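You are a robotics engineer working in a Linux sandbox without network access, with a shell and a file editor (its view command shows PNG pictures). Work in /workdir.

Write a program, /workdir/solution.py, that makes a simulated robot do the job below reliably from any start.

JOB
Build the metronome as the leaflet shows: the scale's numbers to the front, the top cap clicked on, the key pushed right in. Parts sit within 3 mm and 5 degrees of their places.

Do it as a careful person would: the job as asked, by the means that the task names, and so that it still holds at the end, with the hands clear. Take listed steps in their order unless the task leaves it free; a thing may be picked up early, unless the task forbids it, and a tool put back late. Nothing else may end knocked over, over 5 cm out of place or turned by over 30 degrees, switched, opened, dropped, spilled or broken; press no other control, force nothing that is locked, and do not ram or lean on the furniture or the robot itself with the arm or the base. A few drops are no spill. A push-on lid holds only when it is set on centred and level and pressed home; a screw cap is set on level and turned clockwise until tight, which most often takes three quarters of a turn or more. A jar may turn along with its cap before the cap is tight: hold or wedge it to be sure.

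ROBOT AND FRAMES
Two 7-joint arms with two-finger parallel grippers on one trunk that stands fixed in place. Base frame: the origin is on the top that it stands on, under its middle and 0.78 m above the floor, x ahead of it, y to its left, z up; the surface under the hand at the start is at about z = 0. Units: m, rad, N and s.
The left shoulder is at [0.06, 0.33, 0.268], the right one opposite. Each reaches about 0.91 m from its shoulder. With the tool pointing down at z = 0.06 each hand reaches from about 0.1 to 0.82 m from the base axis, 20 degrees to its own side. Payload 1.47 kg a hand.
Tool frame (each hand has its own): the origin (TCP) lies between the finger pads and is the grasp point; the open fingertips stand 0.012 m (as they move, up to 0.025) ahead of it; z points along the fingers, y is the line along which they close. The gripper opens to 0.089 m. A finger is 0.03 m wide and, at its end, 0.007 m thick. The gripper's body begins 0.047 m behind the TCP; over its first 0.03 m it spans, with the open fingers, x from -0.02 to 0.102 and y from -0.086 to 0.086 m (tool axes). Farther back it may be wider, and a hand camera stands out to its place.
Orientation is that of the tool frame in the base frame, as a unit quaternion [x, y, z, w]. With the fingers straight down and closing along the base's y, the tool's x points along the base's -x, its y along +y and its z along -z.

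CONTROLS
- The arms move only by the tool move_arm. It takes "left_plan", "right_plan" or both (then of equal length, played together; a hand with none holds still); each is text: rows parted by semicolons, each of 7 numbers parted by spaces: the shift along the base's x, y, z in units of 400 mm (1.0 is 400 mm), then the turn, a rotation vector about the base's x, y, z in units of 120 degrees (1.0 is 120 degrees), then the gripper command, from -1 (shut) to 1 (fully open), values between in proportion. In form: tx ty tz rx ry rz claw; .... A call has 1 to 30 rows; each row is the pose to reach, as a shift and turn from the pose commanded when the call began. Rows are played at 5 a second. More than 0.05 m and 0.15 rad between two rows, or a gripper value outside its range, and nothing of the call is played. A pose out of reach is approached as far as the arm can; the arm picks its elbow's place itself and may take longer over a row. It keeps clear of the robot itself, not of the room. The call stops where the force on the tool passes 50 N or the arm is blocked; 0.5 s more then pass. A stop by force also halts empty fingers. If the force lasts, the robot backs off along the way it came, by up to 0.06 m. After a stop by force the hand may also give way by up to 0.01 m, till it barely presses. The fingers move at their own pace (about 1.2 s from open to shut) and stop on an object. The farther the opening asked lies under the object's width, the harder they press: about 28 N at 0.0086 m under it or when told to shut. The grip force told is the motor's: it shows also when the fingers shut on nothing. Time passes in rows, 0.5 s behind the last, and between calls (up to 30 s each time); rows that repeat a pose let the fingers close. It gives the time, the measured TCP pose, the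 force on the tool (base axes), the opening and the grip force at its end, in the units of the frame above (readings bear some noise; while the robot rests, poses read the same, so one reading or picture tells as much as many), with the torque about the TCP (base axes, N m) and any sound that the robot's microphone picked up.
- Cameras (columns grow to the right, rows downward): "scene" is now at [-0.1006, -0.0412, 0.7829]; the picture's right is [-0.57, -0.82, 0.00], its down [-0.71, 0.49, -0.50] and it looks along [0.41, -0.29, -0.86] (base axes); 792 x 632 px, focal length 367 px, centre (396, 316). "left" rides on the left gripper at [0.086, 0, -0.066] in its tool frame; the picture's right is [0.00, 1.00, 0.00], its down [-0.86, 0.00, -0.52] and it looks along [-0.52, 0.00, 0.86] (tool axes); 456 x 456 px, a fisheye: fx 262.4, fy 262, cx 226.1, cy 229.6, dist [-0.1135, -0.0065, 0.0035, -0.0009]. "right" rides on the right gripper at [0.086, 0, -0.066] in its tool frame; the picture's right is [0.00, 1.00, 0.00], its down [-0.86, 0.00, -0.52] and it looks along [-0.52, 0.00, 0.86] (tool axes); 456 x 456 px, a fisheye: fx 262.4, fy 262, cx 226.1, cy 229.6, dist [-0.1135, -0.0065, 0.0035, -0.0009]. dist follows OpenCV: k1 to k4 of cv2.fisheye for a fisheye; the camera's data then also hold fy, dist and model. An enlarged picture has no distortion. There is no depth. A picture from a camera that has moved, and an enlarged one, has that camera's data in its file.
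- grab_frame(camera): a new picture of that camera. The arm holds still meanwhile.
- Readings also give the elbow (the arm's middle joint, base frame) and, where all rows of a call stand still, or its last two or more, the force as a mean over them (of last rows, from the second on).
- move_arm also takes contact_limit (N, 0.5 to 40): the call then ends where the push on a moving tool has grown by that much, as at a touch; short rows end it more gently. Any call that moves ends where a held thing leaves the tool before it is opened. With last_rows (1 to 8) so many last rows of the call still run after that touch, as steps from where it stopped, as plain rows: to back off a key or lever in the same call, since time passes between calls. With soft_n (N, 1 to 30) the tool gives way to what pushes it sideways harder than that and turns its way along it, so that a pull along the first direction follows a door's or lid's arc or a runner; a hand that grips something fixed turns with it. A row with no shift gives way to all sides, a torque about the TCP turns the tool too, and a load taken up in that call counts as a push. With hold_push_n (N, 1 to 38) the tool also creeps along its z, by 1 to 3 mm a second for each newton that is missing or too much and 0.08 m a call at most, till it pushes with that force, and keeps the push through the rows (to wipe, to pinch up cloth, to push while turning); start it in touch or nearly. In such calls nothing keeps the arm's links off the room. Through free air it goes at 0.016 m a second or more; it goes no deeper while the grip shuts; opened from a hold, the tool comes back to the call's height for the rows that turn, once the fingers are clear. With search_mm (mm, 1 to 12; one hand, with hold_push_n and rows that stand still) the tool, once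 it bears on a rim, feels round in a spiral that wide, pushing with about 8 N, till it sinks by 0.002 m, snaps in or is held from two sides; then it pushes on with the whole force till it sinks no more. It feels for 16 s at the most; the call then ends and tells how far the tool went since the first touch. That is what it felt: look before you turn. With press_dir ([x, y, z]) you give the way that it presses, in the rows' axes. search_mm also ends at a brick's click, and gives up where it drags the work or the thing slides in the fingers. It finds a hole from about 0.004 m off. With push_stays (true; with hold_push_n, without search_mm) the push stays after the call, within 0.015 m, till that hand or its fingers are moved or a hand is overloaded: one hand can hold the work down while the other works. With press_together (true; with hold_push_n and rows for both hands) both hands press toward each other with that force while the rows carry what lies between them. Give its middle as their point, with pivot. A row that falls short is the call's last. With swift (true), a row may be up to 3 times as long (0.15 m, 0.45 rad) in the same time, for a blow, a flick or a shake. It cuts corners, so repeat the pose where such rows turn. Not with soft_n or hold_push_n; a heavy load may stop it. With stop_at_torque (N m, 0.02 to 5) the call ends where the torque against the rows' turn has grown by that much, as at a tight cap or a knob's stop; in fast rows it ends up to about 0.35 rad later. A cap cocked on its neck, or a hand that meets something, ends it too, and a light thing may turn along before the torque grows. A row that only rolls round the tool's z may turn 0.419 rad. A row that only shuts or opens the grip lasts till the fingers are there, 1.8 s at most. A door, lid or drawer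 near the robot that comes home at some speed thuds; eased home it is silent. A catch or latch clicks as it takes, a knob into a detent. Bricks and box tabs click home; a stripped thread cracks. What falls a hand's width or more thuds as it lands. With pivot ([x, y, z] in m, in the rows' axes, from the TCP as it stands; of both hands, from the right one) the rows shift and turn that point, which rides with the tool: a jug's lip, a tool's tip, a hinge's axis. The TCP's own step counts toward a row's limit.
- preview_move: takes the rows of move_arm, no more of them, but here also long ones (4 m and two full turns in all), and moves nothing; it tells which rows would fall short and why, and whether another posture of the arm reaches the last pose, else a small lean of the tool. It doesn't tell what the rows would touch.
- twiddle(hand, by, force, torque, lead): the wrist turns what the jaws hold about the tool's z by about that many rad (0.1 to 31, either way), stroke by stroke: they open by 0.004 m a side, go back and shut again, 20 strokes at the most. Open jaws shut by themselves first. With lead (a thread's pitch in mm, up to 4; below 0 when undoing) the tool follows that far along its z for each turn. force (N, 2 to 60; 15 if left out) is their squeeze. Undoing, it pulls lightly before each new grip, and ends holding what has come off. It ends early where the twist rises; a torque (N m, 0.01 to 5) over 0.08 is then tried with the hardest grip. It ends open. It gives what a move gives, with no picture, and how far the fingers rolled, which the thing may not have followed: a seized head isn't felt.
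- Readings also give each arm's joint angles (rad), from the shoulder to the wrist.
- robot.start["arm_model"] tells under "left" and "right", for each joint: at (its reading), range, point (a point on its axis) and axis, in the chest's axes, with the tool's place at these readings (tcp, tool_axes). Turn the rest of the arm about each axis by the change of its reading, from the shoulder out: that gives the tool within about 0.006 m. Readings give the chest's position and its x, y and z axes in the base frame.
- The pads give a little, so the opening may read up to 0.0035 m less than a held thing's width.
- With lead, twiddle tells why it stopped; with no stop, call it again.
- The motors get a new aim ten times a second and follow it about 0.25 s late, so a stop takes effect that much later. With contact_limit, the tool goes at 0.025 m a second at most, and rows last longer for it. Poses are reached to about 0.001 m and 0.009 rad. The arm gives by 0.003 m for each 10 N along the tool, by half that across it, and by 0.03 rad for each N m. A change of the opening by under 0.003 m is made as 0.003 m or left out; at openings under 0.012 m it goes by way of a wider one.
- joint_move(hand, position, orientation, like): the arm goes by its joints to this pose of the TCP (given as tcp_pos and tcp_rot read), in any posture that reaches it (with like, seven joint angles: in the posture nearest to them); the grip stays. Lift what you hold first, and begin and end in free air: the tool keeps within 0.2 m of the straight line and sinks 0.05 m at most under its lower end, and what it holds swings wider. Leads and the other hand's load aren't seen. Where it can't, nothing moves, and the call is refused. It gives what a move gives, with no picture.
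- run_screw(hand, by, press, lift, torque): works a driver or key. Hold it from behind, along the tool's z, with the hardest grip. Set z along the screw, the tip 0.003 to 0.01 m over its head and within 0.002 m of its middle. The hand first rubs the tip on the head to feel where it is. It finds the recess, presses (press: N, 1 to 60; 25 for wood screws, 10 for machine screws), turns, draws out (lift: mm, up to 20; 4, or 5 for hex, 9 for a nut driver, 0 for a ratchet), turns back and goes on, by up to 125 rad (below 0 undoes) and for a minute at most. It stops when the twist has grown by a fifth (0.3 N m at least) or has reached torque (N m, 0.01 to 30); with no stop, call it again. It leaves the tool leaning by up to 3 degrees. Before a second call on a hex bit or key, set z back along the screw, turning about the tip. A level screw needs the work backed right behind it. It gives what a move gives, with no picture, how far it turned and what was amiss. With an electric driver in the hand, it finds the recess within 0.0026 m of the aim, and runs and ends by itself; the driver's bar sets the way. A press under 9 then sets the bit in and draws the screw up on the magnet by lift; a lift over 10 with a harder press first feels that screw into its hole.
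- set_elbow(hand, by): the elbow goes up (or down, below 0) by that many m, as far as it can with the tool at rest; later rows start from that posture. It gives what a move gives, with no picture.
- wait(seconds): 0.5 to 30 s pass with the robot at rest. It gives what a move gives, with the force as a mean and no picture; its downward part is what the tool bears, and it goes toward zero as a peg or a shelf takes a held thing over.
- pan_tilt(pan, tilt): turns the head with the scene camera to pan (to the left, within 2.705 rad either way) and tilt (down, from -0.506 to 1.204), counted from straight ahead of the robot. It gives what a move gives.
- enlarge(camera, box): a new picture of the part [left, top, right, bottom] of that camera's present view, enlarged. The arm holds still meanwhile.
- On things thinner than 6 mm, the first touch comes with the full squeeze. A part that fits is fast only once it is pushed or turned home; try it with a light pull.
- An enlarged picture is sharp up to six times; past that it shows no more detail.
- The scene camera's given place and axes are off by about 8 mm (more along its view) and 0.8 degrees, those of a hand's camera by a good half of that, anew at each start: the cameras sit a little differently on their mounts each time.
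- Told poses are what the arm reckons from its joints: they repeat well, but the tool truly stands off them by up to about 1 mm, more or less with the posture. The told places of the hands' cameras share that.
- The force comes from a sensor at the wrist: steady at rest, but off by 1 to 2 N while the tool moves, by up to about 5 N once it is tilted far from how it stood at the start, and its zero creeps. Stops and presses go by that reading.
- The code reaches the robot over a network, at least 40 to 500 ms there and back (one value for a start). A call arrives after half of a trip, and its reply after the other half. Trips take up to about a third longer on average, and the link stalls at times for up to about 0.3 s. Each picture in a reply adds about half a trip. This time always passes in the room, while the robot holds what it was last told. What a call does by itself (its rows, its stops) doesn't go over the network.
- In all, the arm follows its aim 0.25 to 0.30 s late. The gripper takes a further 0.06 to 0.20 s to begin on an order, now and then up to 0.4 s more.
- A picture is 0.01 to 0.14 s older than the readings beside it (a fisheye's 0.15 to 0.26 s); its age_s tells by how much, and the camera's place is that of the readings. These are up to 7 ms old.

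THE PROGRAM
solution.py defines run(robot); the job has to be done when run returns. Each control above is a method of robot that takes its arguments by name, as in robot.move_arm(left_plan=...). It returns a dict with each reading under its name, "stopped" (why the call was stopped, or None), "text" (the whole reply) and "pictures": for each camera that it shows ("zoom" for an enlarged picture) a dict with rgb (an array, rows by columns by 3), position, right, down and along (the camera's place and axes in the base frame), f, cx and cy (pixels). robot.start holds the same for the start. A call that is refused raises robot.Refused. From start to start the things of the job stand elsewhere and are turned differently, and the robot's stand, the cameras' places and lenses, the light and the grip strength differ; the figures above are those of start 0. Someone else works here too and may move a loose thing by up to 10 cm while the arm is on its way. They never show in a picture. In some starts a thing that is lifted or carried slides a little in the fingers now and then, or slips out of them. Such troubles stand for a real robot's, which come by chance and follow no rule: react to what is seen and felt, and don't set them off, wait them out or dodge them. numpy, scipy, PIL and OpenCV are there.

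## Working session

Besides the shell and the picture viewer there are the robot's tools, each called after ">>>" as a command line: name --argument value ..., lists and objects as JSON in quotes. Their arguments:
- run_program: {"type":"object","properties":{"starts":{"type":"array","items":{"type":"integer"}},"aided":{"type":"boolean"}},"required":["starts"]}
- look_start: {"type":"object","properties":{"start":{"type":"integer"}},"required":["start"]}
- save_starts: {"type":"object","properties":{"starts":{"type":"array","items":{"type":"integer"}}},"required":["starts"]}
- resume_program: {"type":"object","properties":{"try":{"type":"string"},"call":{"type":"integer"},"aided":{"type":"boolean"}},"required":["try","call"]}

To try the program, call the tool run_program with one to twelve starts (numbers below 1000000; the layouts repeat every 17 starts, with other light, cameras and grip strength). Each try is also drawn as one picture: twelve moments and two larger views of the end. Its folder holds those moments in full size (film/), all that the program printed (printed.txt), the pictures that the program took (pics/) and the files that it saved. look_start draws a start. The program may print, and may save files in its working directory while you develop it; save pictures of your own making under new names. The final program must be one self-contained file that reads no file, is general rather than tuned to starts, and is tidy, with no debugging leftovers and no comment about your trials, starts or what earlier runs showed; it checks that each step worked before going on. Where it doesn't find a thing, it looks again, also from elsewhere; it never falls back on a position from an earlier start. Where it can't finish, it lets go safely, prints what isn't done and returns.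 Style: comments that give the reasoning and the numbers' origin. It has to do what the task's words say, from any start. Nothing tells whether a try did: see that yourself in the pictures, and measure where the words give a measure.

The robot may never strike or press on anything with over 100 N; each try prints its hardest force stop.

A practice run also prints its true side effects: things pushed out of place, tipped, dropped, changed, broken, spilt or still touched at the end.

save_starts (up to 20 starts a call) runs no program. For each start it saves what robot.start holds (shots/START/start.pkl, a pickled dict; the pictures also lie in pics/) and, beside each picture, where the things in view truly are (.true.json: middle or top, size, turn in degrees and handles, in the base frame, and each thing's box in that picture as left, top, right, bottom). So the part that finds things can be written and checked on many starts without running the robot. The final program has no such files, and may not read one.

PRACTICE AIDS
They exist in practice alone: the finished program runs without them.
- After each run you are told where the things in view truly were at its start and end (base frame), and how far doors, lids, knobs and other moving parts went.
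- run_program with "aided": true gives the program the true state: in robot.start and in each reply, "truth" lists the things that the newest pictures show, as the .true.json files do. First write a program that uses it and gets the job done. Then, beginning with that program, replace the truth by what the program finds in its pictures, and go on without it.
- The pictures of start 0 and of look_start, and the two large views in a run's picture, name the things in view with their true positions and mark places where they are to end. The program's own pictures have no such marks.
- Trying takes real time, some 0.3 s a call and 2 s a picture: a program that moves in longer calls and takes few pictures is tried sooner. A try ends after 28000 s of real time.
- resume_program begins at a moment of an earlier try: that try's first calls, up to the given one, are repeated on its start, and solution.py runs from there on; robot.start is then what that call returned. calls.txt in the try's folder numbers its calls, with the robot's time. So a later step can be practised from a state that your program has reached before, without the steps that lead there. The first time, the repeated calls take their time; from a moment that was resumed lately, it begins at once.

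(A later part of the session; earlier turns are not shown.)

```bash
cd /workdir && cat src/d_parts.py src/e_vision.py
```

```text
# The kit's measures, in mm, come from calibrated close-ups of the parts. Each
# part's frame has its origin under its middle (the key's on its axis) and is
# turned as in the finished metronome: x to the back, y to the left, z up. The
# board's frame is the plinth's, on top of the mat.

def plinth_shape():
    shape = Shape(3.0).block((-59.8, 59.8), (-59.8, 59.8), (0, 15.9))
    for y in (-1, 1):
        shape.ring((14, 16 * y, 30), 1.7).barrel((14, 16 * y, 16), (14, 16 * y, 28), 3)
        for x in (-1, 1):
            shape.loop(rectangle((39 * x, 45 * x), (39 * y, 45 * y), 21))
            shape.screen((39 * x, 45 * x), (39 * y, 45 * y), (16, 21))
    for x in (-83.5, 83.5):                 # the mat's borders beside the plinth
        shape.line((x, -110, 0), (x, 110, 0))
    return shape


def movement_shape():
    shape = Shape().block((-26, 26), (-24, 24), (0, 13.9))
    shape.block((-10, 6), (-24, 24), (14, 27.9)).block((-10, 6), (-12.9, 12.9), (28, 39.9))
    shape.loop(rectangle((-4.5, 0.4), (-9.6, 9.6), 40))
    shape.ring((16, -16, 13.9), 3.5).ring((16, 16, 13.9), 3.5)
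    shape.ring((-18, 0, 39.7), 6).ring((-18, 0, 39.7), 2.6)
    return shape.barrel((-18, 0, 14), (-18, 0, 39.5), 6)


def scale_shape():
    return Shape().block((-1.9, 1.9), (-8.9, 8.9), (0.1, 149.9), with_foot=True)


def rod_shape():
    shape = Shape().barrel((0, 0, 2), (0, 0, 153), 2.2).barrel((0, 0, 83.2), (0, 0, 87), 5)
    shape.ring((0, 0, 87), 5).ring((0, 0, 83.2), 5)
    return shape.ring((0, 0, 154.8), 1).ring((0, 0, 2), 2.2)


def weight_shape():
    shape = Shape().barrel((0, 0, 0), (0, 0, 16), 10.5)
    return shape.ring((0, 0, 16), 10.45).ring((0, 0, 15.9), 2.9).ring((0, 0, 0), 10.45)


def case_shape():
    foot, top = rectangle((-54, 54), (-54, 54), 0), rectangle((-37.3, 11.3), (-24, 24), 184)
    shape = Shape(4.0).frustum(foot, top, with_foot=True)
    shape.loop(rectangle((-31.3, 5.3), (-18.1, 18.1), 184))
    shape.loop([(-50.8, 42.2, 36), (-50.8, -42.2, 36), (-38.1, -19.3, 176), (-38.1, 19.3, 176)])
    return shape.loop([(-11, -49.2, 30), (3, -49.2, 30), (3, -51.4, 16), (-11, -51.4, 16)])


def cap_shape():
    shape = Shape().block((-26, 26), (-25.7, 25.7), (3.6, 10.2), with_foot=True)
    shape.screen((-17, 17), (-17, 17), (0, 3.6))
    return shape.ring((0, 0, 24.5), 8.7).barrel((0, 0, 20), (0, 0, 24.5), 8.7)


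def key_shape():
    shape = Shape().block((-1.8, 1.8), (-36, -19), (-11.8, 11.8), with_foot=True)
    return shape.barrel((0, -19, 0), (0, 34, 0), 2.5).line((-1, 36, 0), (1, 36, 0))


def fittings_shape():
    """What is fixed on the board besides the plinth: the parts' holders."""
    shape = Shape().screen((35.5, 58.5), (118, 150), (0, 18))
    shape.barrel((41, 204, 0), (41, 204, 31), 11)
    for x in (-54.3, -41.7):
        for y in (-295.5, -267.5):
            shape.screen((x - 3, x + 3), (y - 3, y + 3), (0, 15))
    return shape


def surroundings_shape():
    """Where the hand may not go, in the board's frame."""
    # The leaflet leans back from just behind the board.
    shape = Shape().solid(rectangle((90, 300), (-215, 215), -8) + rectangle((90, 300), (-215, 215), 48)
                          + rectangle((280, 300), (-215, 215), 305))
    # Other gear stands behind the board, under a shelf.
    shape.screen((125, 500), (-700, 700), (-8, 125)).screen((235, 500), (-700, 700), (-8, 800))
    # A lamp's shade hangs over the board's left end.
    return shape.barrel((131, 320, 295), (131, 320, 460), 78)


def hand_shape(opening):
    """What the gripper hides of a picture, in the tool's frame."""
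    shape = Shape().screen((-30, 30), (-70, 70), (-100, -43))
    half, tip = opening / 2 / MM, finger_reach(opening) / MM
    for side in (-1, 1):
        inner = side * (half - 0.8)
        shape.screen((-16, 16), (inner, side * (half + 8)), (tip - 20, tip + 1))
        shape.screen((-16, 16), (inner, side * (half + 14)), (tip - 45, tip - 6))
        shape.screen((-16, 16), (inner, side * (half + 40)), (-50, tip - 36))
    return shape


def hand_skin(opening):
    """Points on the hand's surface, in the tool's frame, for keeping it clear."""
    half, tip = opening / 2 / MM, finger_reach(opening) / MM
    boxes = [((-26, 26), (-60, 60), (-80, -47), 7),         # body
             ((-37, 37), (-63, 63), (-150, -80), 8),
             ((-58, -33), (-18, 18), (-125, -75), 8),       # cable socket
             ((70, 103), (-17, 17), (-86, -48), 7),         # camera
             ((37, 80), (-6, 6), (-120, -75), 8)]           # its bracket
    for side in (-1, 1):
        boxes += [((-15, 15), (side * half, side * (half + 7)), (tip - 8, tip), 4),
                  ((-15, 15), (side * half, side * (half + 12)), (tip - 36, tip - 8), 5),
                  ((-16, 16), (side * half, side * (half + 24)), (tip - 55, tip - 36), 7),
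                  ((-16, 16), (side * half, side * (half + 43)), (-77, tip - 55), 7)]
    points = [[(42 * np.cos(angle), 42 * np.sin(angle), z)  # wrist
               for angle in np.arange(0, 360, 20) * DEG for z in range(-290, -150, 15)]]
    for *spans, spacing in boxes:
        axes = [np.linspace(a, b, int(np.ceil(abs(b - a) / spacing)) + 1) for a, b in spans]
        grid = np.stack(np.meshgrid(*axes), axis=-1).reshape(-1, 3)
        points.append(grid[(grid[:, :, None] == np.array(spans)).any(axis=(1, 2))])
    return np.vstack(points) * MM


class Grip:
    """A way to hold a part: the tool's pose in its frame, and the width there.

    tips is where the middle of the fingertips is then, in mm.
    """

    def __init__(self, tips, width, yaw, lean=0):
        self.width = width * MM
        self.pose = (hand_pose(np.array(tips) * MM, yaw * DEG, lean * DEG)
                     @ shift(z=-finger_reach(self.width)))


def spins(count):
    return [turn(z=2 * np.pi * index / count) for index in range(count)]


class Part:
    """One part of the kit and what is known of where it is. Lengths in mm.

    base: the part that it goes on; seat: its place in that part's frame.
    way, depth: the direction in which it goes in, and how far from the mouth.
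    nose: its point that meets the mouth first; hover: how far off it is lined up.
    play: how its pose may differ from the seat (three shifts, three turns).
    twins: the turns that leave it looking the same.
    holder: its place on the board, if it comes in a holder.
    """

    def __init__(self, name, shape, base=None, seat=(0, 0, 0), depth=0, grips=(), hovers=((0, 0, 10),),
                 way=(0, 0, -1), nose=(0, 0, 0), play=(1.5, 1.5, 0.3, 0.2, 0.2, 1),
                 twins=spins(1), holder=None):
        self.name, self.shape, self.base = name, shape, base
        self.seat = shift(*np.array(seat) * MM)
        self.way, self.depth = np.array(way), depth * MM
        self.nose, self.hovers = np.array(nose) * MM, np.array(hovers) * MM
        self.grips, self.play, self.twins = grips, play, twins
        self.holder = holder and shift(*np.array(holder) * MM)
        self.pose = None
        self.fitted = base is None

    def goal(self, short=0.0):
        """Its pose when it is that far short of its seat."""
        return self.base.pose @ self.seat @ shift(*-short * self.way)


def make_kit():
    """The parts in the leaflet's order."""
    plinth = Part("plinth", plinth_shape())
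    movement = Part(
        "movement", movement_shape(), plinth, seat=(-2, 0, 16), depth=14, nose=(16, 0, 0),
        grips=[Grip((-2, 0, 9), 48, yaw, -6) for yaw in (0, 180)]
        + [Grip((-2, 0, 30), 26, yaw) for yaw in (0, 180)]
        + [Grip((0, 0, 3), 52, yaw) for yaw in (-90, 90)])
    scale = Part(
        "scale", scale_shape(), movement, seat=(-2, 0, 28), depth=12, holder=(47, 134, 0),
        play=(1.5, 1.5, 0.3, 2, 2, 2), grips=[Grip((0, 0, 112), 4, yaw) for yaw in (-90, 90)])
    rod = Part(
        "rod", rod_shape(), movement, seat=(-18, 0, 14), depth=26, holder=(41, 204, 0),
        play=(1.5, 1.5, 0.3, 2, 2, 0), twins=spins(24), hovers=[(0, 22, 10)],
        grips=[Grip((-7, 0, 114), 4.5, 0)])
    weight = Part(
        "weight", weight_shape(), rod, seat=(0, 0, 87), depth=68, hovers=[(0, 80, 20), (0, 0, 25)],
        twins=spins(24), grips=[Grip((-7, 0, 7), 21, 0)])
    case = Part(
        "case", case_shape(), plinth, seat=(0, 0, 16), depth=178,
        play=(2, 2, 0.3, 0.2, 0.2, 2), grips=[Grip((-7, 0, 163), 55, yaw) for yaw in (0,)])
    cap = Part(
        "cap", cap_shape(), case, seat=(-13, 0, 181), depth=3, hovers=[(0, 0, 25)],
        twins=spins(2), grips=[Grip((0, 0, 13), 18, yaw) for yaw in range(-180, 180, 45)])
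    key = Part(
        "key", key_shape(), movement, seat=(-2, -45, 22), depth=15, hovers=[(0, -36, 0)], way=(0, 1, 0),
        nose=(0, 36, 0), holder=(-48, -291, 14), play=(1.5, 3, 0.5, 1, 5, 2),
        grips=[Grip((0, -35, -7), 4, -90, -15)])
    return [plinth, movement, scale, rod, weight, case, cap, key]


BOARD_TOP = 8 * MM


# -------------------------------------------------------------------- vision

def camera_pose(picture):
    pose = shift(*picture["position"])
    axes = np.array([picture["right"], picture["down"], picture["along"]]).T
    pose[:3, :3] = Rotation.from_matrix(axes).as_matrix()
    return pose


def sample(image, pixels):
    pixels = pixels.astype(np.float32)
    return cv2.remap(image, pixels[..., 0], pixels[..., 1], cv2.INTER_LINEAR,
                     borderMode=cv2.BORDER_REPLICATE)


class View:
    """An enlarged picture, with the tool's pose and the camera's mount on it."""

    def __init__(self, picture, tool, mount, opening):
        self.rgb, self.focal = picture["rgb"], picture["f"]
        self.centre = np.array([picture["cx"], picture["cy"]]) - 0.5
        self.tool, self.mount = tool, mount
        self.hand = (hand_shape(opening), tool)
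        # The root brings edges in the shade up to those in the light.
        self.image = cv2.GaussianBlur(np.sqrt((self.rgb.astype(np.float32) + 4) / 259), (0, 0), 0.8)

    @property
    def camera(self):
        return self.tool @ self.mount

    def project(self, points):
        local = apply(inv(self.camera), points)
        return self.focal * local[..., :2] / np.maximum(local[..., 2:], 1e-6) + self.centre

    def shows(self, points, screens=()):
        pixels = self.project(points)
        shown = ((pixels > 4) & (pixels < np.array(self.rgb.shape[1::-1]) - 5)).all(axis=1)
        for shape, pose in [self.hand, *screens]:
            back = inv(pose)
            shown[shown] = ~shape.hides(apply(back, points[shown]), place_of(back @ self.camera))
        return shown

    def edges(self, shape, pose, screens=()):
        """The shape's edge points that this picture would show."""
        edges = shape.outline(place_of(inv(pose) @ self.camera))
        return edges[self.shows(apply(pose, edges[:, :3]), screens)]

    def match(self, shape, pose, reach, screens=()):
        """Seeks an edge in the picture within reach of each seen edge point."""
        edges = self.edges(shape, pose, screens)
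        return Matches(self, edges, pose, reach) if len(edges) > 3 else None


class Matches:
    """For edge points of a shape, the lines in a picture that they belong on."""

    def __init__(self, view, edges, pose, reach):
        self.view, self.points = view, edges[:, :3]
        pixels = view.project(apply(pose, self.points))
        along = unit(view.project(apply(pose, self.points + 0.1 * MM * edges[:, 3:])) - pixels)
        self.normals = along[:, ::-1] * (1, -1)
        depth = apply(inv(view.camera) @ pose, self.points)[:, 2]
        self.pixel = depth / view.focal                 # a pixel's size at each point
        span = np.maximum(reach / self.pixel, 2.0)[:, None]
        steps = np.arange(-np.ceil(span.max()) - 2, np.ceil(span.max()) + 3)
        across = pixels[:, None] + steps[None, :, None] * self.normals[:, None]
        # Averaging along the edge takes out the grain.
        strips = [sample(view.image, across + side * along[:, None])
                  for side in np.linspace(-3, 3, 5)]
        slope = norm(np.gradient(np.mean(strips, axis=0), axis=1), axis=2)
        before, here, after = slope[:, :-2], slope[:, 1:-1], slope[:, 2:]
        steps = steps[1:-1]
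        peaks = (here >= before) & (here > after) & (np.abs(steps) <= span)
        best = (peaks * here * np.exp(-(steps / span) ** 2)).argmax(axis=1)
        pick = np.arange(len(best)), best
        bend = np.maximum(2 * here[pick] - before[pick] - after[pick], 1e-9)
        offset = steps[best] + np.clip((after[pick] - before[pick]) / (2 * bend), -0.5, 0.5)
        self.targets = pixels + offset[:, None] * self.normals
        # An edge counts as far as it stands out from the grain and runs the right way.
        strength = (peaks * here)[pick] ** 2
        lengthwise = (norm(strips[-1] - strips[0], axis=2)[:, 1:-1][pick] / 6) ** 2
        self.trust = strength / (strength + 8 * lengthwise + 0.008 ** 2)

    def misses(self, pose):
        """How far each point lies off its line, in m at the thing."""
        pixels = self.view.project(apply(pose, self.points))
        return ((pixels - self.targets) * self.normals).sum(axis=1) * self.pixel


def fit(arrange, spreads, start, reaches=(3, 2, 1.2, 0.8, 0.8)):
    """Finds the numbers that lay shapes on the edges in pictures.

    arrange(numbers) gives a list of (view, shape, pose, screens). spreads tells
    how far from zero each number is expected, and reaches how far edges are
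    sought in each round, in mm; start is the first guess, in spreads. Returns the
    numbers and the share of the edge points that lie on an edge in the end.
    """
    scaled = start

    def misses(scaled):
        return np.concatenate([found.misses(item[2]) for found, item
                               in zip(matches, arrange(scaled * spreads)) if found])

    for reach in reaches:
        matches = [view.match(shape, pose, reach * MM, screens)
                   for view, shape, pose, screens in arrange(scaled * spreads)]
        if not any(matches):
            return scaled * spreads, 0.0
        trust = np.concatenate([found.trust for found in matches if found])
        # An edge is known to half a pixel, and its bevel adds a fifth of a mm.
        noise = np.hypot(np.concatenate([found.pixel for found in matches if found]) / 2, 0.2 * MM)
        miss = misses(scaled)
        slopes = np.stack([(misses(scaled + step) - miss) / 0.01
                           for step in 0.01 * np.eye(len(scaled))], axis=1)
        change = np.zeros(len(scaled))
        for _ in range(4):
            scale = np.maximum(noise, reach * MM / 3)
            weights = trust / (1 + ((miss + slopes @ change) / scale) ** 2)
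            # Neighbours on an edge err alike: about ten count as one.
            weighted = slopes.T * weights / (10 * scale ** 2)
            change = -np.linalg.solve(weighted @ slopes + np.eye(len(scaled)),
                                      weighted @ miss + scaled)
        scaled = scaled + change
    return scaled * spreads, np.mean(trust * np.exp(-(misses(scaled) / (2.5 * noise)) ** 2))


def directions(image):
    """For each pixel, which way an edge runs there and how clearly.

    A direction is given by its doubled angle, which is the same for light on
    dark and dark on light.
    """
    dy, dx = np.gradient(image, axis=(0, 1))
    doubled = np.dstack([(dy * dy - dx * dx).sum(axis=2), (-2 * dx * dy).sum(axis=2)])
    return doubled / ((dx * dx + dy * dy).sum(axis=2, keepdims=True) + 0.02 ** 2)


def doubled(tangents):
    angle = 2 * np.arctan2(tangents[..., 1], tangents[..., 0])
    return np.stack([np.cos(angle), np.sin(angle)], axis=-1)


def guesses(view, shape, pose, spreads, screens, about, count):
    """The likeliest of many random changes to a pose, in spreads."""
    edges = view.edges(shape, pose, screens)
    if not count or not len(edges):
        return []
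    edges = edges[::len(edges) // 200 + 1]
    changes = np.random.default_rng(0).normal(0, 1.3, (4000, 6))
    turns = Rotation.from_rotvec((changes * spreads)[:, 3:]).as_matrix()

    def project(points):
        points = apply(inv(about) @ pose, points) @ turns.transpose(0, 2, 1)
        return view.project(apply(about, points + (changes * spreads)[:, None, :3]))

    pixels = project(edges[:, :3])
    tangents = project(edges[:, :3] + MM * edges[:, 3:]) - pixels
    blur = max(MM * view.focal / norm(place_of(about) - place_of(view.camera)), 1.0)
    field = sample(cv2.GaussianBlur(directions(view.image), (0, 0), blur), pixels)
    chosen = []
    for index in np.argsort(-(field * doubled(tangents)).sum(axis=(1, 2))):
        if all(np.abs(pixels[index] - pixels[other]).max() > 3 * blur for other in chosen):
            chosen.append(index)
            if len(chosen) == count:
                break
    return list(changes[chosen])


def fit_pose(views, shape, pose, spreads, screens=(), about=None, tries=0):
    """Refines a pose, from itself and from so many tries further off.

    spreads are three shifts (mm) and three turns (degrees) in the frame about, by
    default the shape's own. Returns the pose and its share of edges found.
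    """
    about = pose if about is None else about
    within = inv(about) @ pose
    spreads = np.array(spreads) * np.repeat([MM, DEG], 3)

    def arrange(six):
        return [(view, shape, about @ nudge(six) @ within, screens) for view in views]

    starts = [np.zeros(6)] + guesses(views[0], shape, pose, spreads, screens, about, tries)
    numbers, share = max((fit(arrange, spreads, start) for start in starts),
                         key=lambda result: result[1])
    return about @ nudge(numbers) @ within, share


def sweep(view, shape, middle, half_size, yaws, count):
    """The likeliest poses of an upright shape in a level area around middle.

    The picture is laid flat at each height where the shape has level edges.
    There the edges look the same wherever the shape stands, so that one
    correlation tries all places.
    """
    cell = max(1.2 * norm(place_of(view.camera) - middle) / view.focal, 0.7 * MM)
    margin = int(norm(shape.points()[:, :2], axis=1).max() / cell) + 3
    xs, ys = (np.arange(-int(half / cell) - margin, int(half / cell) + margin + 1) * cell
              for half in half_size)
    grid = np.stack(np.meshgrid(xs, ys, 0.0), axis=-1).reshape(-1, 3) + middle
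    fields = {}

    def field(height):
        if height not in fields:
            pixels = view.project(grid + (0, 0, height)).reshape(len(ys), len(xs), 2)
            inside = ((pixels > 1) & (pixels < np.array(view.rgb.shape[1::-1]) - 2)).all(axis=2)
            fields[height] = directions(sample(view.image, pixels)) * inside[..., None]
        return fields[height]

    found = []
    for yaw in yaws:
        edges = shape.outline(apply(turn(z=-yaw), place_of(view.camera) - middle))
        edges = edges[np.abs(edges[:, 5]) < 0.01]
        cells = np.round(apply(turn(z=yaw), edges[:, :3])[:, :2] / cell).astype(int) + margin
        angles = doubled(apply(turn(z=yaw), edges[:, 3:]))
        heights = edges[:, 2].round(3)
        score = 0
        for height in np.unique(heights):
            on = heights == height
            stamp = np.zeros((2 * margin + 1, 2 * margin + 1, 2), np.float32)
            np.add.at(stamp, (cells[on, 1], cells[on, 0]), angles[on])
            score = score + cv2.matchTemplate(field(height), stamp, cv2.TM_CCORR) / len(edges)
        score = cv2.GaussianBlur(score, (0, 0), 0.7)
        rows, columns = np.nonzero(score == cv2.dilate(score, np.ones((9, 9))))
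        for index in np.argsort(-score[rows, columns])[:count]:
            row, column = rows[index], columns[index]
            place = middle + np.array([xs[column + margin], ys[row + margin], 0])
            found.append((score[row, column], shift(*place) @ turn(z=yaw)))
    poses = []
    for _, pose in sorted(found, key=lambda item: -item[0]):
        if all(norm(place_of(pose) - place_of(other)) > 4 * MM
               or abs(wrap(yaw_of(pose) - yaw_of(other))) > 20 * DEG for other in poses):
            poses.append(pose)
            if len(poses) == count:
                break
    return poses
```

```bash
cd /workdir && cat src/f_camera.py src/g_bench.py
```

```text
class Camera:
    """The camera on a hand."""

    def __init__(self, robot, arm):
        self.robot, self.arm = robot, arm
        self.lens = robot.start["pictures"][arm.side]
        self.told_mount = inv(arm.pose) @ camera_pose(self.lens)
        self.mount = self.told_mount

    def look(self, points, margin=0.0):
        """An enlarged picture that holds the points, with a margin round them."""
        lens = self.lens
        local = apply(inv(self.arm.pose @ self.mount), points)
        angle = np.minimum(np.arccos(unit(local)[:, 2]), 1.1)
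        radius = angle * np.polyval([*lens["dist"][::-1], 1], angle ** 2)
        pixels = lens["f"] * radius[:, None] * unit(local[:, :2]) + (lens["cx"], lens["cy"])
        size = np.array(lens["rgb"].shape[1::-1])
        extra = lens["f"] * margin / norm(local, axis=1).mean()
        low, high = pixels.min(axis=0) - extra, pixels.max(axis=0) + extra
        # No smaller than a sixth, past which nothing is gained, and off the fisheye's rim.
        middle = np.clip((low + high) / 2, size / 7, size * 6 / 7)
        low = np.maximum(np.minimum(low, middle - size / 12), size / 20)
        high = np.minimum(np.maximum(high, middle + size / 12), size * 19 / 20)
        box = [int(round(number)) for number in (*low, *high)]
        picture = self.robot.enlarge(camera=self.arm.side, box=box)["pictures"]["zoom"]
        # The picture's data give the tool's pose more finely than the readings do.
        tool = camera_pose(picture) @ inv(self.told_mount)
        return View(picture, tool, self.mount, self.arm.opening)

    def calibrate(self, sightings, points):
        """Finds the mount with which all sightings of one fixed thing agree.

        Each sighting is a view and the pose at which it showed the thing.
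        Returns the thing's true pose and the worst view's miss in pixels.
        """
        targets = [view.project(apply(pose, points)) for view, pose in sightings]
        first, mount = sightings[0][1], self.mount
        level = shift(first[0, 3], first[1, 3], BOARD_TOP) @ turn(z=yaw_of(first))
        # The mount's stated error; the thing is level on the board as far as the arm is true.
        spreads = np.array([4 * MM] * 3 + [0.5 * DEG] * 3 + [20 * MM, 20 * MM, 0.4 * MM]
                           + [0.15 * DEG, 0.15 * DEG, 3 * DEG])

        def misses(scaled):
            numbers, parts = scaled * spreads, []
            for (view, _), target in zip(sightings, targets):
                view.mount = self.mount = mount @ nudge(numbers[:6])
                parts.append(view.project(apply(level @ nudge(numbers[6:]), points)) - target)
            return np.array(parts)

        scaled = least_squares(lambda scaled: np.r_[misses(scaled).ravel(), scaled],
                               np.zeros(12), loss="soft_l1").x
        return level @ nudge((scaled * spreads)[6:]), norm(misses(scaled), axis=2).mean(axis=1).max()


# --------------------------------------------------------------------- bench

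CLEAR = 10 * MM         # kept from all things on the way: rows cut corners by a few mm


class Bench:
    """What stands where: for keeping the hand clear and telling what hides what."""

    def __init__(self, robot):
        self.shoulder = np.add(robot.start["chest position"],
                               robot.start["arm_model"]["right"]["point"][0])
        # The arm keeps its hand 80 mm from the axis of the column that it stands on.
        self.column = Shape().barrel((0, 0, -270), (0, 0, 50), 80)
        self.kit = make_kit()
        self.plinth = self.kit[0]
        self.fittings, self.surroundings = fittings_shape(), surroundings_shape()
        self.board = None

    def things(self, *without):
        return [(self.fittings, self.board)] + [(part.shape, part.pose) for part in self.kit
                                                if part.pose is not None and part not in without]

    def gap(self, points, enough, *without):
        """How far the points are from the nearest thing, up to enough."""
        for shape, pose in [(self.surroundings, self.board), (self.column, shift(*self.shoulder)),
                            *self.things(*without)]:
            enough = shape.gap(apply(inv(pose), points), enough)
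        return enough


class Hand:
    """The working hand: goes round things, and keeps track of what it holds."""

    def __init__(self, robot, bench):
        self.arm, self.bench = Arm(robot, "right"), bench
        self.shoulder = bench.shoulder
        self.part = None        # the part in the fingers
        self.hold = None        # its pose in the tool's frame

    def rest_yaw(self, pose):
        """The yaw at which the wrist is unwound there: the camera faces away from the shoulder."""
        outward = place_of(pose) - self.shoulder
        return 0.8 * np.arctan2(outward[1], outward[0])

    def spare_reach(self, pose):
        """By how much the arm could fold further at this pose.

        The wrist joint lies 0.247 m behind the TCP and 0.076 m aside, toward the
        shoulder. The elbow's stop keeps it 0.134 m from there.
        """
        shoulder = apply(inv(pose), self.shoulder)
        return np.hypot(norm(shoulder[:2]) - 0.076, shoulder[2] + 0.247) - 0.134

    def swing(self, goal):
        """The turn of the hand to goal that keeps the wrist within its range."""
        return wrap(yaw_of(goal), middle=self.rest_yaw(goal)) - self.arm.wound_yaw()

    def route(self, goal):
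        """Rows that lead round or over things to goal, no higher than they must."""
        start, swing = self.arm.aim, self.swing(goal)
        skin = np.vstack([hand_skin(self.arm.opening), hand_skin(self.arm.asked)])
        if self.part:
            skin = np.vstack([hand_skin(self.width), apply(self.hold, self.part.shape.points())])

        def gap(pose):
            points = apply(pose, skin)
            return self.bench.gap(points, min(CLEAR, points[:, 2].min() - BOARD_TOP), self.part)

        ends, known = [(end[:2, 3], gap(end)) for end in (start, goal)], {}

        def clear(pose):
            """Close to an end of the way, it may be as tight as it is there."""
            least = min(there + norm(pose[:2, 3] - place) / 4 for place, there in ends)
            return self.spare_reach(pose) > 2 * MM and gap(pose) > min(least, CLEAR) - 1.5 * MM

        def passable(first, last, by):
            key = (first.tobytes(), last.tobytes())
            if key not in known:
                poses = rows_between(first, last, 0.012, by)
                known[key] = all(map(clear, poses[::-5] + poses))
            return known[key]

        def legs(stop, out, back):
            first, last = at_height(start, out), at_height(goal, back)
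            if stop is None:
                return [(start, first, 0), (first, last, swing), (last, goal, 0)]
            corners = [start, first] + [moved_to(end, (*stop, height)) for end, height in (
                (start, out), (start, max(out, back)), (goal, max(out, back)), (goal, back))]
            corners += [last, goal]
            return list(zip(corners, corners[1:], (0, 0, 0, swing, 0, 0, 0)))

        def cost(way):
            """Height counts double: a part that slips should not fall far."""
            return len(way) * 0.01 + sum(norm((a - b)[:3, 3] * (1, 1, 2)) for a, b, _ in way)

        # The wrist turns on the way or, where there is no room for that, at a stop.
        stops = [None, start[:2, 3], goal[:2, 3]] + [
            apply(self.bench.board, (-0.02, y, 0))[:2] for y in np.arange(-0.3, 0.31, 0.1)]
        heights = [end[2, 3] + rise for end in (start, goal)
                   for rise in (0, 0.015, 0.03, 0.06, 0.1, 0.15, 0.22, 0.3)]
        for way in sorted((legs(stop, out, back) for stop in stops
                           for out in heights for back in heights), key=cost):
            if all(passable(*leg) for leg in way):
                return [pose for first, last, by in way if by or not np.allclose(first, last)
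                        for pose in rows_between(first, last, 0.025, by) + [last]]
        raise Trouble("there is no clear way for the hand")

    def play(self, poses, **options):
        """Plays rows; returns whether they all ran. Raises if the part is lost."""
        stopped = self.arm.play(poses, **options)
        note("stop", stopped) if stopped else None
        if self.part:
            self.part.pose = self.arm.pose @ self.hold
            if "left the tool" in (stopped or "") or self.arm.opening < self.width / 2:
                name, self.part = self.part.name, None
                raise Trouble("the %s slipped out of the fingers" % name)
        return not stopped

    def travel(self, goal):
        if not self.play(self.route(goal) + [goal]):
            raise Trouble("the arm was stopped on its way")

    def slide(self, goal, step=0.012, rest=0, **options):
        """Goes straight to goal; returns whether it got there."""
        return self.play(rows_between(self.arm.aim, goal, step) + [goal] * rest, **options)

    def close_on(self, part, width):
        self.arm.grip(0.0)
        # The pads give by up to 3.5 mm.
        if not max(width - 4 * MM, width / 3) < self.arm.opening < width + 3 * MM:
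            raise Trouble("the fingers shut to %.1f mm on the %s" % (self.arm.opening / MM, part.name))
        self.part, self.hold, self.width = part, inv(self.arm.pose) @ part.pose, self.arm.opening
        self.taken = self.hold

    def open(self, opening):
        self.part = None
        self.arm.grip(opening)
```

```bash
cd /workdir && cat src/h_job.py; cat dev/logger.py dev/ed.py dev/build.sh
```

```text
# ----------------------------------------------------------------------- job

SEEN = 0.5              # true fits find over half of their edges, chance ones fewer
STANDING = (4, 4, 0.5, 0.3, 0.3, 5)     # spreads for a part that stands on the mat
IN_HAND = (2, 1, 2, 0.7, 3, 1)          # and for one in the fingers, in the tool's axes
ROOM = 14 * MM          # the fingers open by this much more than a part is wide


class Job:
    def __init__(self, robot):
        self.robot, self.bench = robot, Bench(robot)
        self.hand = Hand(robot, self.bench)
        self.arm = self.hand.arm
        self.camera = Camera(robot, self.arm)

    def park_left_arm(self):
        left = Arm(self.robot, "left")
        for place in ((0.24, left.aim[1, 3], 0.46), (0.28, 0.5, 0.46)):
            left.move(moved_to(left.aim, place))

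    def fly(self, place, yaw, lean=0):
        goal = hand_pose(place, yaw * DEG, lean * DEG)
        rows = rows_between(self.arm.aim, goal, swing=yaw * DEG - self.arm.wound_yaw())
        if self.arm.play(rows + [goal] * 2):
            raise Trouble("the arm was stopped on its way")

    def calibrate(self):
        shape = self.bench.plinth.shape

        def sight(view, middle, half_size, yaws):
            return max((fit_pose([view], shape, pose, (5, 5, 5, 0.5, 0.5, 2))
                        for pose in sweep(view, shape, middle, half_size, yaws, 3)),
                       key=lambda result: result[1])

        self.fly((0.2, -0.65, 0.33), -130)
        self.fly((0.29, -0.33, 0.33), -90, 20)
        view = self.camera.look([(0.1, -0.58, 0), (0.45, -0.08, 0)])
        first, share = sight(view, np.array([0.28, -0.33, BOARD_TOP]), (0.12, 0.2), np.arange(-20, 21, 4) * DEG)
        sightings = [(view, first)]
        for yaw, lean in ((110, 20), (90, -10), (30, 0), (-60, -10), (-150, 0)):
            place = (*first[:2, 3], 0.25) - 0.1 * hand_pose((0, 0, 0), yaw * DEG, lean * DEG)[:3, 2] * (1, 1, 0)
            self.fly(place, yaw, lean)
            view = self.camera.look(apply(first, shape.corners), 0.03)
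            pose, share = sight(view, place_of(first), (0.03, 0.03), [yaw_of(first)])
            sightings.append((view, pose))
        board, miss = self.camera.calibrate(sightings, np.array(rectangle((-60, 60), (-60, 60), 14)) * MM)
        note("board", board, "miss", miss)
        self.bench.board = self.bench.plinth.pose = board

    def look_at(self, point, distance, half_size, yaw=-90 * DEG, slant=0):
        self.arm.set_opening(FULL_OPENING)
        skin = hand_skin(FULL_OPENING)
        for change in (0, 45, -45, 90, -90, 135, -135, 180):
            for lean in np.array((18, 5, -10)) - slant:
                pose = hand_pose((0, 0, 0), yaw + change * DEG, lean * DEG)
                # Past the fingers, the view is free round a line 18 degrees off the tool's axis.
                seen = place_of(self.camera.mount) + apply(turn(y=-18 * DEG), (0, 0, distance))
                pose = moved_to(pose, point - apply(pose, seen))
                if self.hand.spare_reach(pose) > 0.02 and self.bench.gap(apply(pose, skin), 3 * CLEAR) > 2 * CLEAR:
                    self.hand.travel(pose)
                    return self.camera.look([point], half_size)
        raise Trouble("there is no place to look from")

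    def survey(self):
        board, kit = self.bench.board, {part.name: part for part in self.bench.kit}
        for part in self.bench.kit:
            if part.holder is not None:
                part.pose = board @ part.holder
        for y, distance, names in ((-0.2, 0.48, ("case", "cap")), (0.2, 0.38, ("movement", "weight"))):
            middle = apply(board, (-0.02, y, 0))
            view = self.look_at(middle, distance, 0.2)
            for part in (kit[name] for name in names):
                yaws = np.arange(0, 360 / len(part.twins), 8) * DEG
                part.pose, share = max((fit_pose([view], part.shape, pose, STANDING)
                                        for pose in sweep(view, part.shape, middle, (0.14, 0.18), yaws, 8)),
                                       key=lambda result: result[1])
                note(part.name, inv(board) @ part.pose, share)

    def room_for(self, part, grip, pose, opening):
        """The hand's clearance when it holds the part there, and on its way off."""
        tool, skin, gap = pose @ grip.pose, hand_skin(opening), CLEAR
        if self.hand.spare_reach(tool) < 8 * MM or apply(tool, skin)[:, 2].min() < BOARD_TOP:
            return 0.0
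        for back in np.linspace(0, 0.05, 4):
            gap = self.bench.gap(apply(shift(z=back) @ tool, skin), gap, part)
        return gap

    def best_grip(self, part, start, goal):
        best = (2 * MM, None, None)
        for grip in part.grips:
            there = self.room_for(part, grip, goal, grip.width + ROOM / 2)
            for twin in part.twins if there > 2 * MM else ():
                gap = self.room_for(part, grip, start @ twin, grip.width + ROOM)
                swing = abs(self.hand.swing(goal @ grip.pose) - self.hand.swing(start @ twin @ grip.pose))
                worth = min(gap, 6 * MM) - 0.1 * MM * swing
                if worth > best[0] + (0 if best[1] is None or best[1].width == grip.width else MM):
                    best = (worth, grip, twin)
        return best[1:]

    def see(self, part, spreads, tries=3):
        view = self.camera.look(apply(part.pose, part.shape.corners), 0.015)
        pose, share = fit_pose([view], part.shape, part.pose, spreads, self.bench.things(part), tries=tries)
        note("see", part.name, inv(part.pose) @ pose, share)
        if share < 0.3:
            raise Trouble("the %s is not where it was" % part.name)
        part.pose = pose

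    def rise(self, part, tool):
        """How far the hand must rise to have its fingers clear over the part."""
        return (apply(part.pose, part.shape.corners)[:, 2].max() + 1.5 * CLEAR
                - apply(tool, hand_skin(0.018))[:, 2].min())

    def pick(self, part, grip):
        self.arm.set_opening(max(grip.width + ROOM, 0.05))
        self.hand.travel(shift(z=self.rise(part, part.pose @ grip.pose)) @ part.pose @ grip.pose)
        self.see(part, STANDING if part.holder is None else part.play)
        tool = part.pose @ grip.pose
        self.arm.set_opening(grip.width + ROOM)
        self.hand.slide(at_height(tool, self.arm.aim[2, 3]), rest=2)
        if not self.hand.slide(tool, 0.005, rest=1, contact_limit=5):
            raise Trouble("the fingers met something over the %s" % part.name)
        self.see(part, STANDING if part.holder is None else part.play)
        self.hand.close_on(part, grip.width)
        note("opening", self.arm.opening / MM, "force", self.arm.force)
        up = part.pose[:3, 2] * (0.012 if part.holder is None else 0.042)
        self.hand.slide(shift(*up) @ self.arm.aim, 0.006, rest=2)
        self.see_held([self.camera.look(apply(part.pose, part.shape.corners), 0.012)], 3)

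    def see_held(self, views, tries):
        part, tool = self.hand.part, views[0].tool
        pose, share = fit_pose(views, part.shape, tool @ self.hand.taken, IN_HAND, self.bench.things(part),
                               tool @ shift(z=0.012), tries)
        note("held", part.name, inv(tool @ self.hand.taken) @ pose, share)
        part.pose, self.hand.hold = pose, inv(tool) @ pose

    def line_up(self, part):
        hand, base, views = self.hand, part.base, []
        seen = self.bench.plinth if part.name == "key" else base
        for hover in part.hovers:
            hand.travel(part.goal(part.depth) @ shift(*hover) @ inv(hand.hold))
            mouth = apply(part.goal(part.depth), part.nose)
            views += [self.camera.look([*apply(part.pose, part.shape.corners), *apply(seen.pose, seen.shape.corners)], 0.008),
                      self.camera.look([mouth, apply(part.pose, part.nose)], 0.03)]
        self.see_held(views[-2:], 3)
        pose, share = fit_pose(views, seen.shape, seen.pose, seen.play, self.bench.things(seen), tries=2)
        note("base", seen.name, inv(seen.pose) @ pose, share)
        base.pose = pose @ inv(seen.pose) @ base.pose
        seen.pose = pose

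    def left_to_go(self, part):
        return (part.nose - apply(inv(part.goal()) @ part.pose, part.nose)) @ part.way

    def insert(self, part):
        hand = self.hand

        def tool(short):
            return shift(*bias) @ part.goal(short) @ inv(hand.hold)

        for attempt in range(4):
            self.line_up(part)
            bias, way = np.zeros(3), part.goal()[:3, :3] @ part.way
            hand.slide(tool(self.left_to_go(part)), 0.006)
            for short in part.depth + np.array([8, 6, 4]) * MM:
                hand.slide(tool(short), 0.006)
                miss = apply(part.goal(short), part.nose) - apply(part.pose, part.nose)
                note("miss", miss / MM)
                bias += 0.7 * (miss - way * (way @ miss))
            free = self.arm.force
            hand.slide(tool(-6 * MM), 0.002 if part.depth < 0.1 else 0.004, contact_limit=4)
            left = self.left_to_go(part)
            note("left", left / MM, "force", self.arm.force - free, "at", inv(part.goal()) @ part.pose, heard(self.arm))
            if left > max(part.depth / 2, 6 * MM):
                t0 = self.arm.reply["t"]
                hand.play([self.arm.aim] * 3, hold_push_n=5, search_mm=2.5, press_dir=way.tolist())
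                self.arm.aim = shift(*way * 0.4 * MM * ((free - self.arm.force) @ way)) @ self.arm.pose
                note("search", self.arm.reply["t"] - t0, "force", self.arm.force - free, "at", inv(part.goal()) @ part.pose)
                if self.left_to_go(part) < left - 1.5 * MM:
                    hand.slide(shift(*way * (self.left_to_go(part) + 6 * MM)) @ self.arm.aim, 0.002, contact_limit=4)
                    note("left", self.left_to_go(part) / MM, "force", self.arm.force - free)
            if self.left_to_go(part) < max(part.depth / 2, 6 * MM):
                break
            hand.slide(shift(*-way * 0.012) @ self.arm.aim)
            hand.taken = hand.taken @ shift(*part.way * (left - part.depth))
        else:
            raise Trouble("the %s does not go in" % part.name)
        profile = []
        for _ in range(20):
            hand.slide(shift(*way * 1.5 * MM) @ self.arm.aim)
            push = (free - self.arm.force) @ way
            profile.append("%.1f:%.0f%s" % (self.left_to_go(part) / MM, push, "".join(heard(self.arm))))
            if push > (37 if part.name in ("cap", "key") else 8) or self.left_to_go(part) < -8 * MM:
                break
        note("press", *profile)
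        hand.slide(shift(*-way * 0.0004 * push) @ self.arm.aim)
        note("eased", self.left_to_go(part) / MM, "force", self.arm.force - free)

    def let_go(self, part, grip):
        self.hand.open(grip.width + ROOM / 2)
        rise = max(self.rise(other, self.arm.aim) for other in self.bench.kit if other.fitted or other is part)
        self.hand.slide(self.arm.aim @ shift(z=-(0.04 if part.name == "key" else rise)))
        part.pose = part.goal()
        size = np.ptp(part.shape.corners, axis=0).max()
        view = self.look_at(apply(part.pose, part.shape.corners).mean(axis=0), 0.2 + size / 2, 0.04 + size / 2,
                            (-120 if part.name == "key" else 120) * DEG, 40)
        for thing in self.bench.kit:
            if thing in (part, part.base) or part.name == "weight" and thing.name == "scale" or part.name == "key" and thing.name == "case":
                pose, share = fit_pose([view], thing.shape, thing.pose, np.add(thing.play, (0, 0, 2, 1, 1, 0)), self.bench.things(thing), tries=3)
                note("check", thing.name, inv(self.bench.board) @ pose, share)
                if thing.name in ("rod", "scale", "case"):
                    thing.pose = pose
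        part.fitted = True

    def build(self):
        self.park_left_arm()
        self.calibrate()
        self.survey()
        for part in self.bench.kit[1:]:
            grip, twin = self.best_grip(part, part.pose, part.goal())
            note("==", part.name, grip and part.grips.index(grip))
            part.pose = part.pose @ twin
            self.pick(part, grip)
            self.insert(part)
            self.let_go(part, grip)


def run(robot):
    Job(robot).build()

# ---- development harness (not part of the final program)
import pickle as _pk, traceback as _tb, cv2 as _cv
class _Log:
    def __init__(s,r):
        s._r=r; s.Refused=r.Refused; s.start=r.start; s.log=[]; s._add('start',{},r.start)
    def _add(s,n,k,o):
        o=dict(o); o['pictures']={c:{**p,'rgb':_cv.imencode('.png',p['rgb'])[1]} for c,p in o.get('pictures',{}).items()}
        s.log.append((n,k,o))
    def __getattr__(s,n):
        f=getattr(s._r,n)
        def g(**k):
            try: o=f(**k)
            except s._r.Refused as e:
                s.log.append((n,k,{'refused':str(e)})); raise
            s._add(n,k,o); return o
        return g
_run=run
def run(robot):
    global _LOG
    _LOG=r=_Log(robot)
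    try: _run(r)
    except Exception: _tb.print_exc(file=__import__('sys').stdout)
    finally: _pk.dump(r.log,open('log.pkl','wb'))

def heard(arm):
    import re
    return re.findall(r'heard[^\n;]*',arm.reply['text'])
def _fmt(x):
    if isinstance(x,np.ndarray):
        if x.shape==(4,4): x=np.r_[place_of(x)/MM,turn_of(x)/DEG]
        return '['+' '.join('%.1f'%v for v in x.ravel())+']'
    return '%.2f'%x if isinstance(x,(float,np.floating)) else str(x)
def note(*a):
    open('notes.txt','a').write('%d '%(len(_LOG.log)-1)+' '.join(map(_fmt,a))+'\n')
_fit_pose=fit_pose; _FITS=[]; _look=Camera.look
def _lk(s,*a,**k):
    v=_look(s,*a,**k); v.call=len(_LOG.log)-1; v.opening=s.arm.opening; return v
Camera.look=_lk
def fit_pose(views,shape,pose,spreads,screens=(),about=None,tries=0):
    r=_fit_pose(views,shape,pose,spreads,screens,about,tries)
    nm=lambda s:getattr(s,'name',None)
    _FITS.append(dict(views=[(v.call,v.tool,v.mount,v.opening) for v in views],shape=nm(shape),pose=pose,spreads=spreads,screens=[(nm(s),p) for s,p in screens],about=about,tries=tries,out=r))
    _pk.dump(_FITS,open('fits.pkl','wb'))
    return r
for _n in [n for n in list(globals()) if n.endswith('_shape')]:
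    def _w(f,n):
        def g(*a):
            s=f(*a); s.name=n[:-6]; return s
        return g
    globals()[_n]=_w(globals()[_n],_n)
import glob
def sub(key,*pairs):
    p=glob.glob(f'/workdir/src/{key}_*.py')[0]; s=open(p).read()
    for a,b in zip(pairs[::2],pairs[1::2]):
        assert s.count(a)==1,(s.count(a),a); s=s.replace(a,b)
    open(p,'w').write(s)
def between(key,a,b,new):
    p=glob.glob(f'/workdir/src/{key}_*.py')[0]; s=open(p).read()
    i=s.index(a); j=s.index(b,i+1) if b else len(s)
    open(p,'w').write(s[:i]+new+s[j:])
cd /workdir; cat src/[a-z]_*.py $1 dev/logger.py > solution.py; python -c "import solution"
```

```bash
cd /workdir && ls; ls dev runs* 2>/dev/null | head -80; cat dev/n.sh dev/calls.py dev/show.py dev/lab.py dev/mock.py dev/plan.py
```

```text
dev
pics
runs
shots
solution.py
src
start0
dev:
base.py
build.sh
calls.py
e1.py
e2.py
e3.py
e4.py
e5.py
e6.py
e7.py
ed.py
lab.py
logger.py
m0.npy
mock.py
mont.py
n.sh
off.py
plan.py
show.py

runs:
002_start1
003_start0
004_start0
005_start0
006_start0
007_start0
008_start0
008_start14
008_start5
009_start1
010_start1
011_start1
012_start1
013_start1
014_start1
015_start1
016_start1
# usage: n.sh run [from-pattern]
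sed -n "/${2:-.}/,\$p" /workdir/runs/$1/notes.txt | grep -v 'force on the tool changed' | cut -c1-220
import sys; sys.path.insert(0,'/workdir/dev')
import pickle,glob,numpy as np
from scipy.spatial.transform import Rotation as R
L=pickle.load(open(glob.glob(f'/workdir/runs/{sys.argv[1]}/log.pkl')[0],'rb'))
a,b=int(sys.argv[2]),int(sys.argv[3]); name=sys.argv[4] if len(sys.argv)>4 else None
for i,(n,k,o) in list(enumerate(L))[a:b+1]:
    s='%d %s %s'%(i,n,{q:(v.count(';')+1 if 'plan' in q else np.round(v,2).tolist() if q!='hand' else v) for q,v in k.items() if q not in('camera','box')})
    if 'right_tcp_pos' in o:
        M=R.from_quat(o['right_tcp_rot']).as_matrix()
        s+=' t%.0f %s yaw%.0f z%s F%s o%.1f'%(o['t'],(np.array(o['right_tcp_pos'])*1000).round(1).tolist(),np.degrees(np.arctan2(M[1,0],M[0,0])),np.degrees(M[:2,2]).round(1).tolist(),o['right_force'],o['right_opening']*1000)
    s+=' '+str(o.get('stopped') or '')[:70]+str(o.get('heard',''))+str(o.get('refused',''))
    if name=='text': s+='\n'+o['text']
    elif name: s+=''.join(' T%s %s %s'%(t['centre'],t.get('yaw'),t.get('tilt')) for t in o.get('truth',[]) if name in t['name'])
    print(s)
exec(open('/workdir/dev/lab.py').read())
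# usage: show.py run cols call[r] ...   (r: raw)
F=loadfits(sys.argv[1]); ims=[]; L=None
for a in sys.argv[3:]:
    c=int(a.rstrip('r')); fs=[f for f in F if c in [v.call for v in f['views']]]
    if not fs or a[-1]=='r':
        L=L or loadlog(sys.argv[1]); ims.append(cv2.resize(list(L[c][2]['pictures'].values())[0]['rgb'],(456,456))); continue
    v=[v for v in fs[0]['views'] if v.call==c][0]; best={}
    for f in fs:
        if f['name'] not in best or f['out'][1]>best[f['name']]['out'][1]: best[f['name']]=f
    ims.append(draw(v,[(f['shape'],f['out'][0]) for f in best.values()],1))
sheet(ims,int(sys.argv[2]),rot=True,g=.7,labels=sys.argv[3:])
import sys,glob; sys.path.insert(0,'/workdir/dev')
from off import loadlog,picviews,sheet,CAMR,pickle
for _f in sorted(glob.glob('/workdir/src/[a-z]_*.py')): exec(compile(open(_f).read(),_f,'exec'))
np.set_printoptions(precision=2,suppress=True,linewidth=170)
TOLD=shift(0.08647,0.0010,-0.06563); TOLD[:3,:3]=CAMR
def mkviews(run,mount=None,opening=0.089):
    return {k:View(p,camera_pose(p)@inv(TOLD),TOLD if mount is None else mount,opening) for k,p in picviews(run).items()}
def six(T): return np.r_[place_of(T)/MM,turn_of(T)/DEG]
def draw(v,items,k=2,screens=()):
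    im=cv2.resize(v.rgb,None,fx=k,fy=k,interpolation=cv2.INTER_CUBIC)
    for j,(s,T) in enumerate(items):
        P=apply(T,s.outline(place_of(inv(T)@v.camera))[:,:3]); P=P[v.shows(P,[i for n,i in enumerate(items) if n!=j]+list(screens))]
        for u in v.project(P): cv2.circle(im,tuple(((u+.5)*k*8-4).astype(int)),8 if k>1 else 4,[(0,255,255),(255,0,255),(0,255,0),(255,255,0)][j%4],-1,cv2.LINE_AA,3)
    return im
def edge_report(shape,obs,reach=1.2,names=None):
    """obs: (view,pose,screens). Per edge: best displacement (mm) and radius change."""
    out=[]
    for i,e in enumerate(list(shape.edges)+list(shape.barrels)):
        s=Shape(); s.solids=shape.solids
        if isinstance(e,tuple): s.barrels=[e]; P=e[0][:,:3]; t=e[0][0,3:]; kind='barrel'
        else: s.edges=[e]; P=e[:,:3]; t=e[0,3:]; kind='line' if np.allclose(e[:,3:],t) else 'ring'
        c=P.mean(0); A=[];b=[];w=[]
        for v,T,sc in obs:
            m=v.match(s,T,reach*MM,sc)
            if not m: continue
            r=m.misses(T); J=[(m.misses(T@shift(*d))-r)/1e-4 for d in np.eye(3)*1e-4]
            p0=m.points.copy(); d=p0-c
            if kind=='barrel': d-=np.outer(d@t,t)
            m.points=p0+unit(d)*1e-4*(kind!='line'); J.append((m.misses(T)-r)/1e-4)
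            A.append(np.array(J).T); b.append(-r/MM); w.append(m.trust**2/(1+(m.pixel/0.0003)**2))
        if not A: continue
        A=np.vstack(A);b=np.concatenate(b);w=np.concatenate(w);x=np.zeros(4)
        if w.sum()<8: continue
        for _ in range(20):
            W=w/(1+((A@x-b)/0.2)**2); x=np.linalg.solve(A.T*W@A+np.eye(4)*0.3,A.T*W@b)
        print(i,kind,(c/MM).round(1),'xyz'[np.abs(t).argmax()] if kind!='ring' else 'r%.1f'%(norm(P[0]-c)/MM),x,'n%d'%w.sum(),'mad %.2f'%np.median(abs(A@x-b)))
def note(*a): print(*[six(x) if getattr(x,'shape',0)==(4,4) else x for x in a])
def loadfits(run):
    L=loadlog(run); F=pickle.load(open(glob.glob(f'/workdir/runs/{run}/fits.pkl')[0],'rb')); V={}; S={}
    def sh(n):
        if n not in S: S[n]=globals()[n+'_shape']()
        return S[n]
    for f in F:
        for c,tool,m,o in f['views']:
            if c not in V: V[c]=View(L[c][2]['pictures']['zoom'],tool,m,o); V[c].call=c
        f['call']=c; f['views']=[V[v[0]] for v in f['views']]; f['name']=f['shape']; f['shape']=sh(f['shape']); f['screens']=[(sh(n),p) for n,p in f['screens'] if n]
    return F
def refit(f,**k): return fit_pose(**{**{q:f[q] for q in('views','shape','pose','spreads','screens','about','tries')},**k})
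exec(open('/workdir/dev/lab.py').read())
import json,time
NAMES={'movement':'clockwork movement','weight':'sliding weight','case':'pyramid case','cap':'top cap','scale':'tempo scale','rod':'pendulum rod','key':'winding key'}
class Fake:
    def __init__(s,start=0):
        s.start=pickle.load(open(f'/workdir/shots/{start}/start.pkl','rb'))
    def preview_move(s,**k): return {'text':''}
def mkjob(start):
    j=Job(Fake(start)); T={}
    for f in glob.glob(f'/workdir/shots/{start}/pics/*.true.json'):
        for t in json.load(open(f))['things']: T[t['name']]=t
    B=shift(0.259,round(T['winding key']['centre'][1]+0.291,2),0.008)
    j.bench.board=j.bench.plinth.pose=B
    for p in j.bench.kit[1:]:
        t=T[NAMES[p.name]]
        p.pose=B@p.holder if p.holder is not None else shift(*t['centre'][:2],0.008)@turn(z=(t['yaw']+90)*DEG)
    a=j.arm; a.wy=-np.pi/2; a.pose=a.aim=hand_pose(apply(B,(0,0,0.3)),a.wy)
    a.wound_yaw=lambda:a.wy
    def play(poses,**o):
        for p in poses: a.wy=wrap(yaw_of(p),middle=a.wy); a.pose=a.aim=p
        a.opening=a.asked or a.opening; a.last=poses
    a.play=play; a.unfold=lambda:0
    return j
exec(open('/workdir/dev/mock.py').read())
for s in [int(a) for a in sys.argv[1:]] or range(17):
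    j=mkjob(s); j.camera.look=lambda *a:None; h=j.hand; out=[]; t=time.time()
    j.look_at(apply(j.bench.board,(-.02,-.2,0)),.48,.2);j.look_at(apply(j.bench.board,(-.02,.2,0)),.38,.2)
    for p in j.bench.kit[1:]:
        g,tw=j.best_grip(p,p.pose,p.goal()); o=p.name[:3]+':'
        try:
            if g is None: raise Trouble('nogrip %s'%[round(j.room_for(p,g,p.goal(),g.width+ROOM/2)/MM) for g in p.grips])
            p.pose=p.pose@tw; o+='%d'%p.grips.index(g); T=p.pose@g.pose
            j.arm.set_opening(max(g.width+ROOM,.05)); h.travel(shift(z=j.rise(p,T))@T); o+='a'
            j.arm.set_opening(g.width); h.slide(T); h.close_on(p,g.width); h.slide(shift(z=0.012 if p.holder is None else .042)@T)
            h.travel(p.goal(p.depth)@shift(*p.hovers[0])@inv(h.hold)); o+='c%d/%d'%(max((r@h.hold)[2,3] for r in j.arm.last)/MM-8,len(j.arm.last))
            h.slide(p.goal()@inv(h.hold)); j.see=lambda *a:None; j.let_go(p,g)
        except Trouble as e: o+=' '+str(e)[:30]; h.part=None; h.slide(at_height(j.arm.aim,.3))
        p.pose=p.goal(); p.fitted=True; out.append(o)
    print(s,'%.0fs'%(time.time()-t),' | '.join(out))
```

```bash
cd /workdir && sh dev/n.sh 016 | cut -c1-260
```

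```text
sed: can't read /workdir/runs/016/notes.txt: No such file or directory
```

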